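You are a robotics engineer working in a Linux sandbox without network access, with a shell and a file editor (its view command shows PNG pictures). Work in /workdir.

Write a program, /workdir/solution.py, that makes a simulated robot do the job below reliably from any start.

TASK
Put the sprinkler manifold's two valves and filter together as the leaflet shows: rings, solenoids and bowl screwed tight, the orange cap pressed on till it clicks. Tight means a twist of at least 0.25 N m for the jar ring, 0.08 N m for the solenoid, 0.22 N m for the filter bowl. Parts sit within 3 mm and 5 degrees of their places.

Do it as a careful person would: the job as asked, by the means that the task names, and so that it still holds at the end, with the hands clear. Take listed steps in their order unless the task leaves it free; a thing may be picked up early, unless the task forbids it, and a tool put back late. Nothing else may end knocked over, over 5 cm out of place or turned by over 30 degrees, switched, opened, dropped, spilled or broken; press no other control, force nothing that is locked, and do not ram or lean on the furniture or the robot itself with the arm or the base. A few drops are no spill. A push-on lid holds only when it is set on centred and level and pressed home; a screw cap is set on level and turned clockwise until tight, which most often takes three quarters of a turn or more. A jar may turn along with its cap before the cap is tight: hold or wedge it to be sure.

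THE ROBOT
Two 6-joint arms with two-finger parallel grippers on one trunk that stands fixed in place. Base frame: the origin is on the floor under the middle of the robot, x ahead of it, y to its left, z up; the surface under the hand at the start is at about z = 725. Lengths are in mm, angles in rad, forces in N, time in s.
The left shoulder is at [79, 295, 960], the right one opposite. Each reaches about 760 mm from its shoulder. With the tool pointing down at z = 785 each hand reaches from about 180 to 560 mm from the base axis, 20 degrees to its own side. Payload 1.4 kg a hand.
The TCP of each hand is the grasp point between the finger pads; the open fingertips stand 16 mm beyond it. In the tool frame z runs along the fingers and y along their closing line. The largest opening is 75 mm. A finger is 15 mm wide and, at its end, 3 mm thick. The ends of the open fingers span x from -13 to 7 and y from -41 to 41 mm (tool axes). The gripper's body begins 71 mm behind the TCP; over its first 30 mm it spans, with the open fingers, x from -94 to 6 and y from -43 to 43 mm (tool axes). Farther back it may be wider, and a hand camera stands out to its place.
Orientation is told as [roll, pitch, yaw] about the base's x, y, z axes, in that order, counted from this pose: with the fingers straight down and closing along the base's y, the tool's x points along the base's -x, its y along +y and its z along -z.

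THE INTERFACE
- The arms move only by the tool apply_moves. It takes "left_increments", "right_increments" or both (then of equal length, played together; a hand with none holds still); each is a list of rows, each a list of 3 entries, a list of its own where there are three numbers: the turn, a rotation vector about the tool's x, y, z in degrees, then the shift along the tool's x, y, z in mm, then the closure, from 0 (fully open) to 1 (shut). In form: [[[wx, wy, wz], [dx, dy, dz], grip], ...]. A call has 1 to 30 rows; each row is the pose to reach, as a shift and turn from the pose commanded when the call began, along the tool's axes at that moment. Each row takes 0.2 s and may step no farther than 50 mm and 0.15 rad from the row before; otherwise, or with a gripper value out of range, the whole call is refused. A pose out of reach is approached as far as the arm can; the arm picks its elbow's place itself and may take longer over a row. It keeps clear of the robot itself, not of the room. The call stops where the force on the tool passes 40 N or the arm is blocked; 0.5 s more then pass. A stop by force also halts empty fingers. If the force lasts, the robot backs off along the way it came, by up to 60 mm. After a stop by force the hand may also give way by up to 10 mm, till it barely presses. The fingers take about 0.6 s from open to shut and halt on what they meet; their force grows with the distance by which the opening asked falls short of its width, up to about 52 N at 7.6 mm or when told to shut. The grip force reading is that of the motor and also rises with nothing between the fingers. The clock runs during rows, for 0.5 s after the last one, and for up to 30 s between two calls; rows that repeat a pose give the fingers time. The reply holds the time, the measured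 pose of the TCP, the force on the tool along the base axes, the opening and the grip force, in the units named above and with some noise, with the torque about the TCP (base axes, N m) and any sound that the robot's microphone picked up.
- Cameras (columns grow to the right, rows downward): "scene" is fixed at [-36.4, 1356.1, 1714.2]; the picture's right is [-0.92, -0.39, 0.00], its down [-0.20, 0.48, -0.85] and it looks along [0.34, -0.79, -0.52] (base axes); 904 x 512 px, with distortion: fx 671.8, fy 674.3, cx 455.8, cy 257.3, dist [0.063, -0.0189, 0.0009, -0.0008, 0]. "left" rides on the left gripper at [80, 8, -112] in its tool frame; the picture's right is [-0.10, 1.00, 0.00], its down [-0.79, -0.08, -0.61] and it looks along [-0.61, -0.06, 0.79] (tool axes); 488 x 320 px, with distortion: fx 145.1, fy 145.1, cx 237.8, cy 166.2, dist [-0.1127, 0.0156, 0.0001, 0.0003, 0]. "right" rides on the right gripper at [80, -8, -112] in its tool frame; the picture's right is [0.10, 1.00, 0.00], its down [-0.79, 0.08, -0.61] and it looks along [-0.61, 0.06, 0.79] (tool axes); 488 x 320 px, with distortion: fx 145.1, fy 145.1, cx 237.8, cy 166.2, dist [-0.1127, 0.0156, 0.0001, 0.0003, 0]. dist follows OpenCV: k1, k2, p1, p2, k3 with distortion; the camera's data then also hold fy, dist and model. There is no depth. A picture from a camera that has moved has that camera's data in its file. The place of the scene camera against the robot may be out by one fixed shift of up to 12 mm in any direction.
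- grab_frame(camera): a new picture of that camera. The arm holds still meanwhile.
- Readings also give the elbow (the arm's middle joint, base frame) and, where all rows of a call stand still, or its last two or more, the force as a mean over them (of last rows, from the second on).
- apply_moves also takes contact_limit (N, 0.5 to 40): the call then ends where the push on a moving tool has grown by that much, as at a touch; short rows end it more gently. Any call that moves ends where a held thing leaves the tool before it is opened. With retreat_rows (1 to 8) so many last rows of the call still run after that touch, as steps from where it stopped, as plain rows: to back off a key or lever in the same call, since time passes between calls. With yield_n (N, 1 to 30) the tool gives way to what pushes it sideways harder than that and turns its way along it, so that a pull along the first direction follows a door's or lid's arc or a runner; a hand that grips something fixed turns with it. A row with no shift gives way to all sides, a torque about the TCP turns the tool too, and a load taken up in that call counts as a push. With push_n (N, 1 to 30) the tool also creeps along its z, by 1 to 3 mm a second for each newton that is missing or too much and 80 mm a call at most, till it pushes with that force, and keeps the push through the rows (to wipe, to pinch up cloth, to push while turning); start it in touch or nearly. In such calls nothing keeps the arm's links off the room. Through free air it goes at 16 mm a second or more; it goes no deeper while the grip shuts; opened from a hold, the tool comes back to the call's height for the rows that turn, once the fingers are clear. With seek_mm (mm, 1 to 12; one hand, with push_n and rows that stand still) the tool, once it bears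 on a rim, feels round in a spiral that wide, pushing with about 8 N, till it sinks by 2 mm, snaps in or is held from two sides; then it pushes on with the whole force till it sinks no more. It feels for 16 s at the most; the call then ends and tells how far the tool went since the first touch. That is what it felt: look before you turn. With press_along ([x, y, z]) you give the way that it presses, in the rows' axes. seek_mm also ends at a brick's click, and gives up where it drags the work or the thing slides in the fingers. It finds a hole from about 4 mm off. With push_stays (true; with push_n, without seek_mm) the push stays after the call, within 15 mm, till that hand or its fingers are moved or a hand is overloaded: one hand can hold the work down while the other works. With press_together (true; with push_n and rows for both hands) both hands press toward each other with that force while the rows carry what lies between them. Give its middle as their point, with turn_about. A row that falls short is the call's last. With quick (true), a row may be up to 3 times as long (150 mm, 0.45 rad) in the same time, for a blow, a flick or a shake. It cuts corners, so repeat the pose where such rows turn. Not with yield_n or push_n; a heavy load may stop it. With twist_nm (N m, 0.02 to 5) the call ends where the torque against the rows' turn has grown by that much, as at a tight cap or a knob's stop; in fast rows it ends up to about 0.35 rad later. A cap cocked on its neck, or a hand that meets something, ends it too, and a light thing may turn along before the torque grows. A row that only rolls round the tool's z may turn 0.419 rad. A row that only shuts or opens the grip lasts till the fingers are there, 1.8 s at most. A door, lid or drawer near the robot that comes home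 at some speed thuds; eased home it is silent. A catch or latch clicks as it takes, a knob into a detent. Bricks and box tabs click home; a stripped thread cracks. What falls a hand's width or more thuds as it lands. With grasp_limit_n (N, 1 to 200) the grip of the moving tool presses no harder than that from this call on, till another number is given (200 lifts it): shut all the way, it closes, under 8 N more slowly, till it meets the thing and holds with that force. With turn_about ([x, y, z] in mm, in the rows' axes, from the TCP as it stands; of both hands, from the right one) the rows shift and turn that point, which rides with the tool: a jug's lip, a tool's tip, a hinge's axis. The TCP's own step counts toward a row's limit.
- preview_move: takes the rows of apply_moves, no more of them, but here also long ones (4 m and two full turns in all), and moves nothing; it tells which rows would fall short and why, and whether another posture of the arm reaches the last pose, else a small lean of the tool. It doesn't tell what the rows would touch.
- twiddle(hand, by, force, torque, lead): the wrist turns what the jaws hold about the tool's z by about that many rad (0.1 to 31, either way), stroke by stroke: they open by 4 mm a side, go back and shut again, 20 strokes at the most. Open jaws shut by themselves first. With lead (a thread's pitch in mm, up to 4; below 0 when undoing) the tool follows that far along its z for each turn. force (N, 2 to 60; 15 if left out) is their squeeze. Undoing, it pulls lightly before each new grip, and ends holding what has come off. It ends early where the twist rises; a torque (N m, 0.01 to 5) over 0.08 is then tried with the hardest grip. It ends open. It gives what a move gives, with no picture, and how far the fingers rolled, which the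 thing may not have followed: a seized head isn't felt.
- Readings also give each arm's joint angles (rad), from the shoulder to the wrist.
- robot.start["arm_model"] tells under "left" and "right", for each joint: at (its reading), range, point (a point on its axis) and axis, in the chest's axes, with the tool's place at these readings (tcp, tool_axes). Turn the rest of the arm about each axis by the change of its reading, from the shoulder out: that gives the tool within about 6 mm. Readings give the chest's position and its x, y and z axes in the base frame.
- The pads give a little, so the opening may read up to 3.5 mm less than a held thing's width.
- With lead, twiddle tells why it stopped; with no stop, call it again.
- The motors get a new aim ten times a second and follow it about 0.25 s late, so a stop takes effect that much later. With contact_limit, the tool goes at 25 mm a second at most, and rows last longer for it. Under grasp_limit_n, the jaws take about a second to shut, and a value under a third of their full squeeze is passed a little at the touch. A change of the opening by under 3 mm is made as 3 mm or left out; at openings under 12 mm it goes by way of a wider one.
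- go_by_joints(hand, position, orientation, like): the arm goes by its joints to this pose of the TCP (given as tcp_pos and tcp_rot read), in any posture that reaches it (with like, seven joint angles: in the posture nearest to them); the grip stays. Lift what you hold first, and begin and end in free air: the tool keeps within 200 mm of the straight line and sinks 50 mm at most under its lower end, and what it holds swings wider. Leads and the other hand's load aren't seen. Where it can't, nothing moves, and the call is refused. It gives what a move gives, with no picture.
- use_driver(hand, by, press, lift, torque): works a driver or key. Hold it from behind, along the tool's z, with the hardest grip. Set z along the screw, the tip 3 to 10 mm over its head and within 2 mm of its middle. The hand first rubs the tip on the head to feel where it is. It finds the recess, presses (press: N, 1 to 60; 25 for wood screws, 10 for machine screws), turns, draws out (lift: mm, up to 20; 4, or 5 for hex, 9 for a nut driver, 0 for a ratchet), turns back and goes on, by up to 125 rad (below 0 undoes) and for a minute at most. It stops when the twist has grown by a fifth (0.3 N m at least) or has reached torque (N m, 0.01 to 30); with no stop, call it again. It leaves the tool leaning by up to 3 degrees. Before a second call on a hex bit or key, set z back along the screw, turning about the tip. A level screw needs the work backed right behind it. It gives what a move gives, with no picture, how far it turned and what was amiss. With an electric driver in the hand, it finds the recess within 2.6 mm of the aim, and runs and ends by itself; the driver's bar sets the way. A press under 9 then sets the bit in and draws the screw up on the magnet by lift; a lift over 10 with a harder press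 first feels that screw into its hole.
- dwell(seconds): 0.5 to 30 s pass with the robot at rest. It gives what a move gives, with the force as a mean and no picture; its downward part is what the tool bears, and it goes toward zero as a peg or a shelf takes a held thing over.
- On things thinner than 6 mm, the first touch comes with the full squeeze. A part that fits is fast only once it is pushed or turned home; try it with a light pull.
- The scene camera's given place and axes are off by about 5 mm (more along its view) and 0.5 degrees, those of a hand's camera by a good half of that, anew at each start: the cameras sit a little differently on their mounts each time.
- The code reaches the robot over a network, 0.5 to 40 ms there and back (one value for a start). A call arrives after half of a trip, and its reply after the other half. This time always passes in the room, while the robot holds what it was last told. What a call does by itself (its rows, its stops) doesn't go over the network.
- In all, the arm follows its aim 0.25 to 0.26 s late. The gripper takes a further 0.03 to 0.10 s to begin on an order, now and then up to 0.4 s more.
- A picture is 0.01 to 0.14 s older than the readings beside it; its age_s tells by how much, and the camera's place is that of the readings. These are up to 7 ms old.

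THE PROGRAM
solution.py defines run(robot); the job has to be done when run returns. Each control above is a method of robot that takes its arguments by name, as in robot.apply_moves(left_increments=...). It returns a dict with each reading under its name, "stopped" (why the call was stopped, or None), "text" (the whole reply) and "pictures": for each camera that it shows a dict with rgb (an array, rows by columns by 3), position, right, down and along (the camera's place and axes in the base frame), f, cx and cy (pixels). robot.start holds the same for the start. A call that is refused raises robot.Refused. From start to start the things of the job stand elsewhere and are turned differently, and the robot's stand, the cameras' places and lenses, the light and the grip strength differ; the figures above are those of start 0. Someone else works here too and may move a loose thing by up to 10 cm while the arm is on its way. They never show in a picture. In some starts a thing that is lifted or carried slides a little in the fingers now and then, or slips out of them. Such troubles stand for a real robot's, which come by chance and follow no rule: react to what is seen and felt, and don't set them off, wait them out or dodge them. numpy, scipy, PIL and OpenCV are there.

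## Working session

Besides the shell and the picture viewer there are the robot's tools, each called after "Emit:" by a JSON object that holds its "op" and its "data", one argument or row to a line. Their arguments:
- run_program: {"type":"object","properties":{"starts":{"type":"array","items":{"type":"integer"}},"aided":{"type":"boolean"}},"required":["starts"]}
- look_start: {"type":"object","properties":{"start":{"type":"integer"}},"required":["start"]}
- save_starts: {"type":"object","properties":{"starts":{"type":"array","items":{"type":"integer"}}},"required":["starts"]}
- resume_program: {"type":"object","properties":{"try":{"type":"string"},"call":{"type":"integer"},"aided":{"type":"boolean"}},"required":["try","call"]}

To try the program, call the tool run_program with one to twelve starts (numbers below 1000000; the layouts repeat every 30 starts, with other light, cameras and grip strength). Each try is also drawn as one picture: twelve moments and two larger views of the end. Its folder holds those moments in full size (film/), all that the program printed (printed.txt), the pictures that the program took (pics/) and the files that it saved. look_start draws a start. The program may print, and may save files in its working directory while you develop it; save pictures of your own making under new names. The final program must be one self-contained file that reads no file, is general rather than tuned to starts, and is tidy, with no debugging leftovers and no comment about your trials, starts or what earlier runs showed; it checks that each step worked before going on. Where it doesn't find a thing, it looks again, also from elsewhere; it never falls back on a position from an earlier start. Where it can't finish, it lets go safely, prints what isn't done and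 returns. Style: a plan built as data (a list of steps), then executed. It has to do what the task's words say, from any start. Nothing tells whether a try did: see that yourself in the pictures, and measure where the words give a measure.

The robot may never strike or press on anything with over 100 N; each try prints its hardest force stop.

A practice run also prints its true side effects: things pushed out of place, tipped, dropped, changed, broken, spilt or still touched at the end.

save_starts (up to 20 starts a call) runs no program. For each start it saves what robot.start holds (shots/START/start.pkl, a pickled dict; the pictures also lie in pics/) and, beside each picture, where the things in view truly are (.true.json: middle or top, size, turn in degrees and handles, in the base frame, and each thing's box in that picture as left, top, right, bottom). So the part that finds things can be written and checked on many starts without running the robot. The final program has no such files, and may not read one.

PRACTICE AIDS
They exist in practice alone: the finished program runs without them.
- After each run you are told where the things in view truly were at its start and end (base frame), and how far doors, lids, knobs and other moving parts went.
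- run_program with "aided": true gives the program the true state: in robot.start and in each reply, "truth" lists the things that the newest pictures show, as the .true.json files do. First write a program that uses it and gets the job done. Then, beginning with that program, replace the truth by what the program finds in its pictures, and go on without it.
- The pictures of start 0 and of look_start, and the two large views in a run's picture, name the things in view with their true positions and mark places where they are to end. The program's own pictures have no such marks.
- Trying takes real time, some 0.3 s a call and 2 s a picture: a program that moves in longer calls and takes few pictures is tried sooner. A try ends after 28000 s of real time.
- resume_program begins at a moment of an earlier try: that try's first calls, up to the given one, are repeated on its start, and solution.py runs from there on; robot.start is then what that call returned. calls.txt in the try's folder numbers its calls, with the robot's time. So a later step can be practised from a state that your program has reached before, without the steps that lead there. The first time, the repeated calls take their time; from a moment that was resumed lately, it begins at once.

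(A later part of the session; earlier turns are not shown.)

```bash
cd /workdir; cat dev/exp.py dev/harness.py dev/build.py dev/dry.py dev/mock.py dev/tr.py dev/tt.py; cat solution.py
```

```text
from harness import *
K=S
def steps(port):
    return {K.DIAPHRAGM:S.Step(K.DIAPHRAGM,port,(42,),35.3),K.SPRING:S.Step(K.SPRING,port,(61.3,),55,(K.DIAPHRAGM,)),K.BONNET:S.Step(K.BONNET,port,(50,),46.3),
     K.RING:S.Step(K.RING,port,(59.5,),48,(K.BONNET,),37,.25),K.PLUNGER:S.Step(K.PLUNGER,port,(83.3,),77.2,(K.BONNET,)),K.SOLENOID:S.Step(K.SOLENOID,port,(107.2,92.3),89,(K.BONNET,K.PLUNGER),83.8,.08),
     K.GASKET:S.Step(K.GASKET,'filter',(50,),37),K.SCREEN:S.Step(K.SCREEN,'filter',(50,),38),K.BOWL:S.Step(K.BOWL,'filter',(50,),48.7,(),40,.22),K.CAP:S.Step(K.CAP,'filter',(131,),126,(K.BOWL,),119)}
def sounds(arm): return [l for l in arm.reply['text'].splitlines() if not l.startswith(('left','right','chest','time_s','taken'))]
def hooks(R):
    R.marks=[]
    def mark(b,part,views):
        for v in views[-2:] if len(views)==2 else views[-1:]:
            R.marks.append((f'{getattr(v,"n","")} {getattr(v,"hand","")[:1]}',cv2.imencode('.jpg',np.hstack([closeup(v,part.middle,max(30,part.kind.shape.radius*1.5),200,bb) for bb in ([],[part.body])]),[1,95])[1]))
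    def state(b,arm,step,what):
        M=S.inverse(step.pose(b,0))@arm.pose@arm.hold
        R.note(what,np.r_[M[:3,3],np.degrees(M[:2,2])],'lag',arm.aim[:3,3]-arm.pose[:3,3],'Fz',arm['wrist_force'][2],*sounds(arm))
    S.mark=mark;S.state=state
def finish(R,b):
    for k in range(0,len(R.marks),20): sheet([cv2.imdecode(m[1],1) for m in R.marks[k:k+20]],4,f'marks{k//20}.jpg',[m[0] for m in R.marks[k:k+20]])
    end(R,b)
def save(R,b,name):
    b.n=R.n;dump(b,f'ck_{name}.pkl')
def restore(robot,f):
    R=begin(robot);b=undump(f,R);R.n=b.n;hooks(R);return R,b
def tell(R,b,part):
    c=S.carry(S.inverse(b.W),part.middle);T=[t for t in R.truth or [] if KIND.get(t['name']) is part.kind and 'centre' in t]
    if T:
        t=min(T,key=lambda t:S.norm(t['centre']-c));R.note('TRUTH',t['name'],t['centre'],'tilt',t['tilt'],'yaw',t['yaw'],'est-true',c-t['centre'])
def start_no():
    import re
    m=re.search(r'start(\d+)',os.getcwd());return int(m.group(1)) if m else 0
def measure(R,b,part,step,arms,what):
    V=[b.look(a) for a in arms];S.refit(b,part,V,S.spread(1*S.DEG,(.8,.8,1.5)));tell(R,b,part)
    M=S.inverse(step.pose(b,0))@part.pose;R.note(what,part.kind.name,M[:3,3],np.degrees(M[:2,2]));part.pose=step.pose(b,M[2,3]);return M[2,3]
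def do(R,b,step,force=None):
    kind=step.kind;part=max([p for p in b.parts if p.kind is kind and not p.port],key=lambda p:p.middle[1])
    for _ in range(4):
        leg=S.plan_leg(b,part,step.pose(b,step.rest),4 if step.torque else 0);arm=leg.arm
        S.take(b,part,leg)
        if leg.last: break
        S.set_down(b,leg);tell(R,b,part)
    top=max([50]+[S.carry(S.inverse(b.manifold)@p.pose,p.kind.length*S.Z)[2] for p in b.parts if p.port==step.port])
    b.travel(arm,S.tool_for(step.pose(b,top+10),arm.hold,leg.put))
    arms=[arm]+S.watch(b,arm,step.pose(b,top)[:3,3])
    S.sight(b,step,arms);S.state(b,arm,step,'hover');tell(R,b,part)
    try: aim=S.insert(b,step,arms,leg.put)
    except S.Trouble as e:
        R.note(e);aim=arm.aim
    c=step.pose(b,0)[:3,3]
    if step.torque:
        for w in arms[1:]: b.park(w)
        arms=arms[:1];arm.through(S.arc(S.moved(aim,-3*S.Z),c,0,40*S.DEG));S.state(b,arm,step,'first')
    elif step.home: S.press(b,arm,step,aim)
    S.let_go(arm);b.loosen(.4);part.port=step.port
    z=measure(R,b,part,step,arms,'RESULT')
    for w in arms[1:]: b.park(w)
    if step.torque: screw(R,b,step,part,z,force)
    save(R,b,kind.name)
def screw(R,b,step,part,z,force):
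    arm,tool,span,rad=S.best_stroke(b,part);grip=S.inverse(part.pose)@tool;R.note('stroke',arm.hand,span/S.DEG,np.degrees(np.arccos(-tool[2,2])),S.carry(grip,16*S.Z))
    b.park(b.other(arm));arm.set_opening(S.open_width(rad));S.come_near(b,arm,tool);arm.straight(tool,7);tight=0;pitch=3
    for k in range(22):
        c=step.pose(b,z)[:3,3];tool=step.pose(b,z)@grip
        if k: arm.through(np.concatenate([S.arc(tool,c,a,0),[tool]]))
        arm.squeeze(force*[1,1.5,2.2,3.5,3.5][tight]);w=arm['opening'];out=[]
        cuts=np.linspace(0,span,5) if tight else [0,span]
        for a0,a in zip(cuts,cuts[1:]):
            ok=arm.through(S.arc(S.moved(tool,-2*S.Z),c,a0,a));out+=[S.twist_felt(arm,c),np.degrees(S.untwist(arm.aim@S.inverse(arm.pose),c)[2])]+sounds(arm)
            if not ok: break
        R.note('turn',k,'z',z,'grip',arm['gripper_force'],w,arm['opening'],*out,np.array(arm['wrist_force']))
        stalled=out[0]>.3 or tight
        arm.through([arm.pose]);arm.set_opening(S.open_width(rad));z-=pitch*span/2/np.pi*(not tight);part.pose=step.pose(b,z)
        if k%3==2 or stalled: b.loosen(.3);z=measure(R,b,part,step,[arm],'AT')
        tight+=bool(stalled)
        if tight>3: break
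    arm.straight(S.moved(arm.aim,30*S.way_out(arm.aim)),7);measure(R,b,part,step,[arm],'RESULT')
import sys,os,time,pickle,traceback,io,json
os.environ.setdefault('OMP_NUM_THREADS','1')
import numpy as np,cv2
import build
np.set_printoptions(precision=2,suppress=True,linewidth=220)
S=build.load()
class Logged:
    """wraps the robot: counts calls, keeps readings and truth"""
    def __init__(s,robot,n=0):
        s.r=robot;s.start=robot.start;s.Refused=robot.Refused;s.n=n;s.log=[];s.truth=robot.start.get('truth');s.wall=0
    def __getattr__(s,name):
        if name.startswith('__'): raise AttributeError(name)
        f=getattr(s.r,name)
        def call(**k):
            s.n+=1;t=time.time();r=f(**k);s.wall+=time.time()-t
            if r.get('truth'): s.truth=r['truth']
            s.log.append(dict({a:b for a,b in r.items() if a!='pictures'},n=s.n,call=name,args=k));s.lastpic=r.get('pictures') or getattr(s,'lastpic',None)
            return r
        return call
class P(pickle.Pickler):
    def persistent_id(s,o):
        if isinstance(o,Logged): return 'robot'
        if isinstance(o,S.Kind): return 'k:'+o.name
        if isinstance(o,(S.Lathe,S.Box)) and id(o) in SHAPES: return 's:'+SHAPES[id(o)]
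    def reducer_override(s,o):
        if isinstance(o,S.View):
            d=dict(o.__dict__,colours=None);d['image']=cv2.imencode('.png',np.clip(o.image*.8+.5,0,255).astype(np.uint8))[1]
            return mkview,(d,)
        return NotImplemented
def mkview(d):
    v=S.View.__new__(S.View);v.__dict__.update(d);v.image=cv2.imdecode(d['image'],-1).astype(np.float32)/.8;return v
def named():
    d={'k'+k.name:k.shape for k in S.KINDS};d['link']=S.LINK
    d.update({f'f{i}':x for i,x in enumerate(S.FINGER_SHAPES)});d.update({f'p{i}':x[0] for i,x in enumerate(S.PALM)});return d
NAMED=named();SHAPES={id(v):k for k,v in NAMED.items()}
def dump(o,f): P(open(f,'wb')).dump(o)
def undump(f,robot=None):
    class U(pickle.Unpickler):
        def persistent_load(s,i): return robot if i=='robot' else NAMED[i[2:]] if i[0]=='s' else [k for k in S.KINDS if k.name==i[2:]][0]
    return U(open(f,'rb')).load()
def gam(im,g=.7): return (255*(np.clip(im,0,255)/255.)**g).astype(np.uint8)
def closeup(v,c,half,px=300,bodies=(),others=None):
    o=v.eye;z=S.unit(np.array(c)-o);x=S.unit(np.cross(z,S.Z+1e-3));y=np.cross(z,x);d=S.norm(c-o)
    g=(np.arange(px)-px/2+.5)*half*2/px;Xs=c+g[None,:,None]*x+g[:,None,None]*y
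    im=gam(cv2.remap(v.image,v.project(Xs).astype(np.float32),None,cv2.INTER_CUBIC))
    for k,(sh,M) in enumerate(bodies):
        Pn=S.carry(M,sh.outline(S.carry(S.inverse(M),o))[0]);vis=S.cast(list(bodies),o,S.unit(Pn-o))[0]>S.norm(Pn-o)-1
        q=Pn[vis]-o;u=np.c_[q@x,q@y]/(q@z)[:,None]*d*px/2/half+px/2-.5
        for a in u[(abs(u)<2000).all(1)]: cv2.circle(im,tuple(np.round(a*16).astype(int)),10,[(0,255,0),(255,0,255),(0,255,255)][min(k,2)],-1,cv2.LINE_AA,4)
    return im
def overlay(v,bodies,s=2):
    im=cv2.resize(gam(v.image),None,fx=s,fy=s,interpolation=cv2.INTER_CUBIC)
    for sh,M in bodies:
        Pn=S.carry(M,sh.outline(S.carry(S.inverse(M),v.eye))[0]);vis=S.cast(list(bodies),v.eye,S.unit(Pn-v.eye))[0]>S.norm(Pn-v.eye)-1
        u=v.project(Pn[vis])
        for a in u[v.shows(u)]: cv2.circle(im,tuple(np.round(((a+.5)*s-.5)*16).astype(int)),9,(0,255,0),-1,cv2.LINE_AA,4)
    return np.ascontiguousarray(im[::-1,::-1])
def sheet(ims,cols,name,labels=None):
    ims=[np.ascontiguousarray(i).copy() for i in ims]
    if labels is not None:
        for i,l in zip(ims,labels): cv2.putText(i,str(l),(3,14),0,.45,(255,255,255),3);cv2.putText(i,str(l),(3,14),0,.45,(200,0,0),1)
    while len(ims)%cols: ims.append(ims[0]*0)
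    cv2.imwrite(name if '/' in name or name.endswith('g') else f'/workdir/tmp/{name}.png',np.vstack([np.hstack(ims[k:k+cols]) for k in range(0,len(ims),cols)])[...,::-1])
TW=np.array([57.3]*3+[1]*3)
def begin(robot,n=0):
    R=Logged(robot,n);out=open('trace.txt','w');t0=time.time();R.views=[]
    def note(*a): print(R.n,*[np.round(x,2) if isinstance(x,(float,np.ndarray,np.floating)) else x for x in a],file=out,flush=True)
    def seen_by(b,arm,v,L):
        v.n=R.n;v.hand=arm.hand;R.views.append(dict(n=R.n,hand=arm.hand,angles=arm.readings,pose=v.pose,hands=list(v.hands),gain=v.image[::40,::40].mean((0,1)),trusted=v.trusted,manifold=b.manifold))
        note('look',arm.hand,'share',L['share'],'fits',len(L['fits']),'step',S.untwist(v.pose@S.inverse(L['expected']),L['arm'].pose[:3,3])*TW,'man',S.untwist(b.manifold@S.inverse(b.board),b.board[:3,3])[2:5]*TW[2:5])
    S.note=note;S.seen_by=seen_by;R.note=note;R.t0=t0
    return R
def end(R,b=None):
    R.note('wall',round(time.time()-R.t0),'robot',round(R.wall),'cpu',round(time.process_time()))
    dump(dict(bench=b,views=R.views,log=R.log),'end.pkl')
def truth_of(i):
    T={}
    for c in ['scene','left','right']:
        for t in json.load(open(f'/workdir/shots/{i%30}/pics/000_{c}.true.json'))['things']:
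            if 'size' in t: T[(t['name'],tuple(t['centre']))]=t
    return list(T.values())
KIND={k.name:k for k in S.KINDS};KIND['flush cap']=S.CAP
def true_pose(t):
    """truth gives no heading for the axis of a lying part: yaw is that of its x or y axis"""
    k=KIND[t['name']];c=np.array(t['centre'],float);h=np.radians(t['yaw']);tl=np.radians(t['tilt'])
    L=54 if k is S.SOLENOID else k.length
    return [S.frame(S.turn(S.Z,h+d)@S.turn(S.Y,tl),c)@S.shift(z=-L/2) for d in (np.arange(24)*np.pi/12 if 3<t['tilt']<177 else [0])]
def seed_parts(b,views,truth):
    T={(t['name'],tuple(t['centre'])):t for t in truth if 'size' in t and t['name'] in KIND}
    g=[t for t in T.values() if t['name']=='gasket'][0]['centre'];b.W=b.board@S.inverse(S.shift(g[0]+8,g[1]+212,737))
    for t in T.values():
        k=KIND[t['name']];c=S.carry(b.W,t['centre']);V=sorted([v for v in views if v.shows(v.project(c),8)],key=lambda v:S.norm(v.eye-c))[:5];best=[]
        for M in true_pose(t):
            M=b.W@M
            if views:
                m,_,sh=S.fit_bodies(V,[(k.shape,M)],b.all_but(),c,S.spread(.03 if t['tilt']%180 else 1e-4,(.7,.7,.3)),(3,));best.append((sh,m@M))
            else: best.append((np.random.rand(),M))
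        b.parts.append(S.Part(k,max(best,key=lambda a:a[0])[1],views=V))
    b.surveyed=True
"""python build.py  -> writes solution.py (final, debug lines stripped) ; load() -> module with debug lines"""
import glob,sys,types,re
def source(debug):
    parts=[open(f).read() for f in sorted(glob.glob('/workdir/src/[a-z]_*.py'))]
    s='\n\n'.join(parts)
    return s if debug else ''.join(l for l in s.splitlines(True) if not l.rstrip().endswith('#dbg'))
def load():
    m=types.ModuleType('sol');sys.modules['sol']=m
    m.note=lambda *a:None;m.seen_by=lambda *a:None;m.mark=lambda *a:None;m.state=lambda *a:None
    for f in sorted(glob.glob('/workdir/src/[a-z]_*.py')): exec(compile(open(f).read(),f,'exec'),m.__dict__)
    return m
if __name__=='__main__': open('/workdir/solution.py','w').write(source(False))
"""run solution.py on the mock"""
from mock import *
import importlib.util
os.makedirs('/workdir/tmp/dry',exist_ok=True);os.chdir('/workdir/tmp/dry')
sp=importlib.util.spec_from_file_location('solx','/workdir/solution.py');m=importlib.util.module_from_spec(sp);sp.loader.exec_module(m)
M=Mock(int(sys.argv[1]) if len(sys.argv)>1 else 0);M.start['truth']=truth_of(0)
old=S.Arm.squeeze
def sq(a,f):
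    old(a,f);a.reply[a.hand+'_opening']=M.w
    M.st[a.hand+'_opening']=M.w
S.Arm.squeeze=sq
ow=S.open_width
def ow2(r): M.w=2*r;return ow(r)
S.open_width=ow2
m.run(M)
"""kinematic stand-in for the robot, for catching slips in the code before a real try"""
from harness import *
import util
from scipy.spatial.transform import Rotation as Ro
class Refused(Exception): pass
class Mock:
    Refused=Refused
    def __init__(s,i):
        s.start=util.load(i);s.st={k:v for k,v in s.start.items() if k!='pictures'};s.cmd={}
        for h in S.SIDES: s.cmd[h]=S.frame(Ro.from_euler('xyz',s.st[h+'_tcp_rot']).as_matrix()@S.FINGERS_DOWN,s.st[h+'_tcp_pos'])
        s.mount={h:S.inverse(s.cmd[h])@S.View(s.start['pictures'][h]).pose for h in S.SIDES}
        g=[t for t in truth_of(i) if t['name']=='gasket'][0]['centre'];s.B=S.shift(g[0]+8,g[1]+212,737);s.extra=lambda:[];s.calls=0
    def rep(s,h):
        M=s.cmd[h];s.st[h+'_tcp_pos']=M[:3,3].tolist();s.st[h+'_tcp_rot']=Ro.from_matrix(M[:3,:3]@S.FINGERS_DOWN).as_euler('xyz').tolist();s.calls+=1;return dict(s.st)
    def go_by_joints(s,hand,position,orientation):
        s.cmd[hand]=S.frame(Ro.from_euler('xyz',orientation).as_matrix()@S.FINGERS_DOWN,position);return s.rep(hand)
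    def apply_moves(s,**k):
        for h in S.SIDES:
            if h+'_increments' in k:
                rows=k[h+'_increments'];assert 0<len(rows)<=30;c=p=s.cmd[h]
                for w,d,g in rows:
                    M=c@S.frame(Ro.from_rotvec(np.radians(w)).as_matrix(),d);x=S.untwist(M@S.inverse(p),p[:3,3]);p=M
                    assert S.norm(x[:3])<=.15 and S.norm(x[3:])<=50 and 0<=g<=1,x
                s.cmd[h]=M;s.st[h+'_opening']=s.opening(h,75*(1-g));return s.rep(h)
    def opening(s,h,w): return w
    def grab_frame(s,camera):
        p=dict(s.start['pictures'][camera]);C=s.cmd[camera]@s.mount[camera];p.update(position=C[:3,3],right=C[:3,0],down=C[:3,1],along=C[:3,2])
        v=S.View(p);px=v.pixels(1);half=s.st[camera+'_opening']/2
        bodies=S.placed(s.B,S.BOARD+S.MANIFOLD+S.TABLE)+s.extra()+S.placed(s.cmd[camera],S.PALM+[(f,S.shift(y=k*half)) for f,k in zip(S.FINGER_SHAPES,(1,-1))])
        c=S.cast(bodies,v.eye,v.rays(px))[1];im=np.nan_to_num(c,nan=140).reshape(v.size[0],v.size[1],3).transpose(1,0,2)
        p['rgb']=cv2.GaussianBlur(im,None,.8).astype(np.uint8);return dict(pictures={camera:p})
import re,sys
f=sys.argv[1];lo,hi=int(sys.argv[2]),int(sys.argv[3]);skip=sys.argv[4] if len(sys.argv)>4 else 'look|miss|fingers|refit'
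import glob
f=glob.glob(f'/workdir/runs/{f.split("_")[0].zfill(3)}_start{f.split("_")[1]}/trace.txt')[0];n=0
for l in open(f).read().splitlines():
    if l.split() and l.split()[0].isdigit(): n=int(l.split()[0])
    if re.search(skip,l) or not lo<=n<=hi: continue
    l=re.sub(r' +',' ',l).replace('[ ','[').replace(' ]',']').replace(' None []','').replace(' []','').replace("'foot_top_z': ",'').replace('.0,',',').replace('.0]',']')
    l=re.sub(r'(-?\d+\.\d)\d(?=[ \]])',lambda m:m.group(1) if 'M [' not in l[:m.start()] and 'refit' not in l and 'look' not in l else m.group(0),l)
    print(l[:200])
from harness import *
import glob
def tlog(run,name,lo=0,hi=9999):
    f=glob.glob(f'/workdir/runs/{run.split("_")[0].zfill(3)}_start{run.split("_")[1]}/end.pkl')[0];E=undump(f);last=None;out=[]
    for r in E['log']:
        if lo<=r['n']<=hi:
            T=[(t['centre'],t['tilt'],t['yaw']) for t in r.get('truth') or [] if t['name']==name and 'centre' in t]
            s=' '.join(f"{[int(c) for c in a]} t{b} y{int(y)}".replace(', ',',') for a,b,y in T)
            if T and s!=last: out.append(f"{r['n']}:{s}");last=s
    print(run,' | '.join(out))
if __name__=='__main__':
    for run in sys.argv[1].split(','): tlog(run,sys.argv[2],*map(int,sys.argv[3:]))
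import sys
sys.path.insert(0,'/workdir/dev')
from exp import *
def run(robot):
    R=begin(robot);hooks(R);b=None;n=start_no()
    force,low,wig={1:(1,-6,0),3:(2,-6,0),4:(4,-6,0),7:(10,-6,0),8:(25,-6,0),10:(60,-6,0),11:(2,-6,1),14:(6,-6,1),16:(25,-6,1),20:(4,-4,0),21:(-49.5,-6,0),23:(-48,-6,0),0:(4,-6,1)}[n]
    try:
        b=S.Bench(R);V=b.survey();seed_parts(b,V,truth_of(n));save(R,b,'survey');dump(V,'survey.pkl');del V
        part=[p for p in b.parts if p.kind is S.GASKET][0];arm=b.arms[1];c=part.pose[:3,3];best=[]
        for hd in np.arange(-40,61,10):
            for tl in (20,30,40,50):
                t=S.tool_pose(np.zeros(3),hd*S.DEG,tl*S.DEG);t=S.moved(t,c+1.9*S.Z-S.carry(t,(0,0,10)));t=S.moved(t,S.Z*(c[2]+low-S.carry(t,(6.5,0,16))[2]))
                a=arm.angles_for(t[None])
                if S.slack(a)[0]>.1: best.append((min(b.room(arm,a,b.obstacles(part)[1:],63)[0],8)-tl/20-abs(hd)/50,hd,tl,t))
        _,hd,tl,tool=max(best,key=lambda x:x[0]);R.note('grip',hd,tl,_)
        b.park(b.other(arm));arm.set_opening(63);S.come_near(b,arm,tool);g=S.inverse(part.pose)@tool
        part.views.append(b.look(arm));S.refit(b,part,part.views,S.spread(.1*S.DEG,(1,1,.1)));tool=part.pose@g
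        S.home_in(arm,tool,tool[:3,3],6*S.way_out(tool),.8,1,tries=4)
        ws=S.watch(b,arm,c);ims=[];lab=[]
        def snap(w):
            T=[(t['centre'],t['tilt'],t['size']) for t in R.truth if t['name']=='gasket'];R.note('G',w,T,arm['opening'],arm['gripper_force'],(arm.pose-tool)[:3,3],np.array(arm['wrist_force']))
            for a in [arm]+ws: ims.append(closeup(b.look(a),c+5*S.Z,40,300));lab.append(f'{n} {w}')
        snap('open')
        if force>0: arm.squeeze(force)
        else: arm.set_opening(-force)
        snap('shut');aim=arm.aim
        for dz in (2,4,6,9,14):
            t=S.moved(aim,dz*S.Z)
            if wig: arm.through([S.moved(t,2*S.turn(S.Z,a)@S.X) for a in np.arange(6)*70*S.DEG]+[t])
            else: arm.straight(t,1.5)
            snap(dz)
        sheet(ims,4+3*0 if len(ws) else 7,'g.jpg',lab)
    except Exception: R.note(traceback.format_exc())
    finally: finish(R,b)
```

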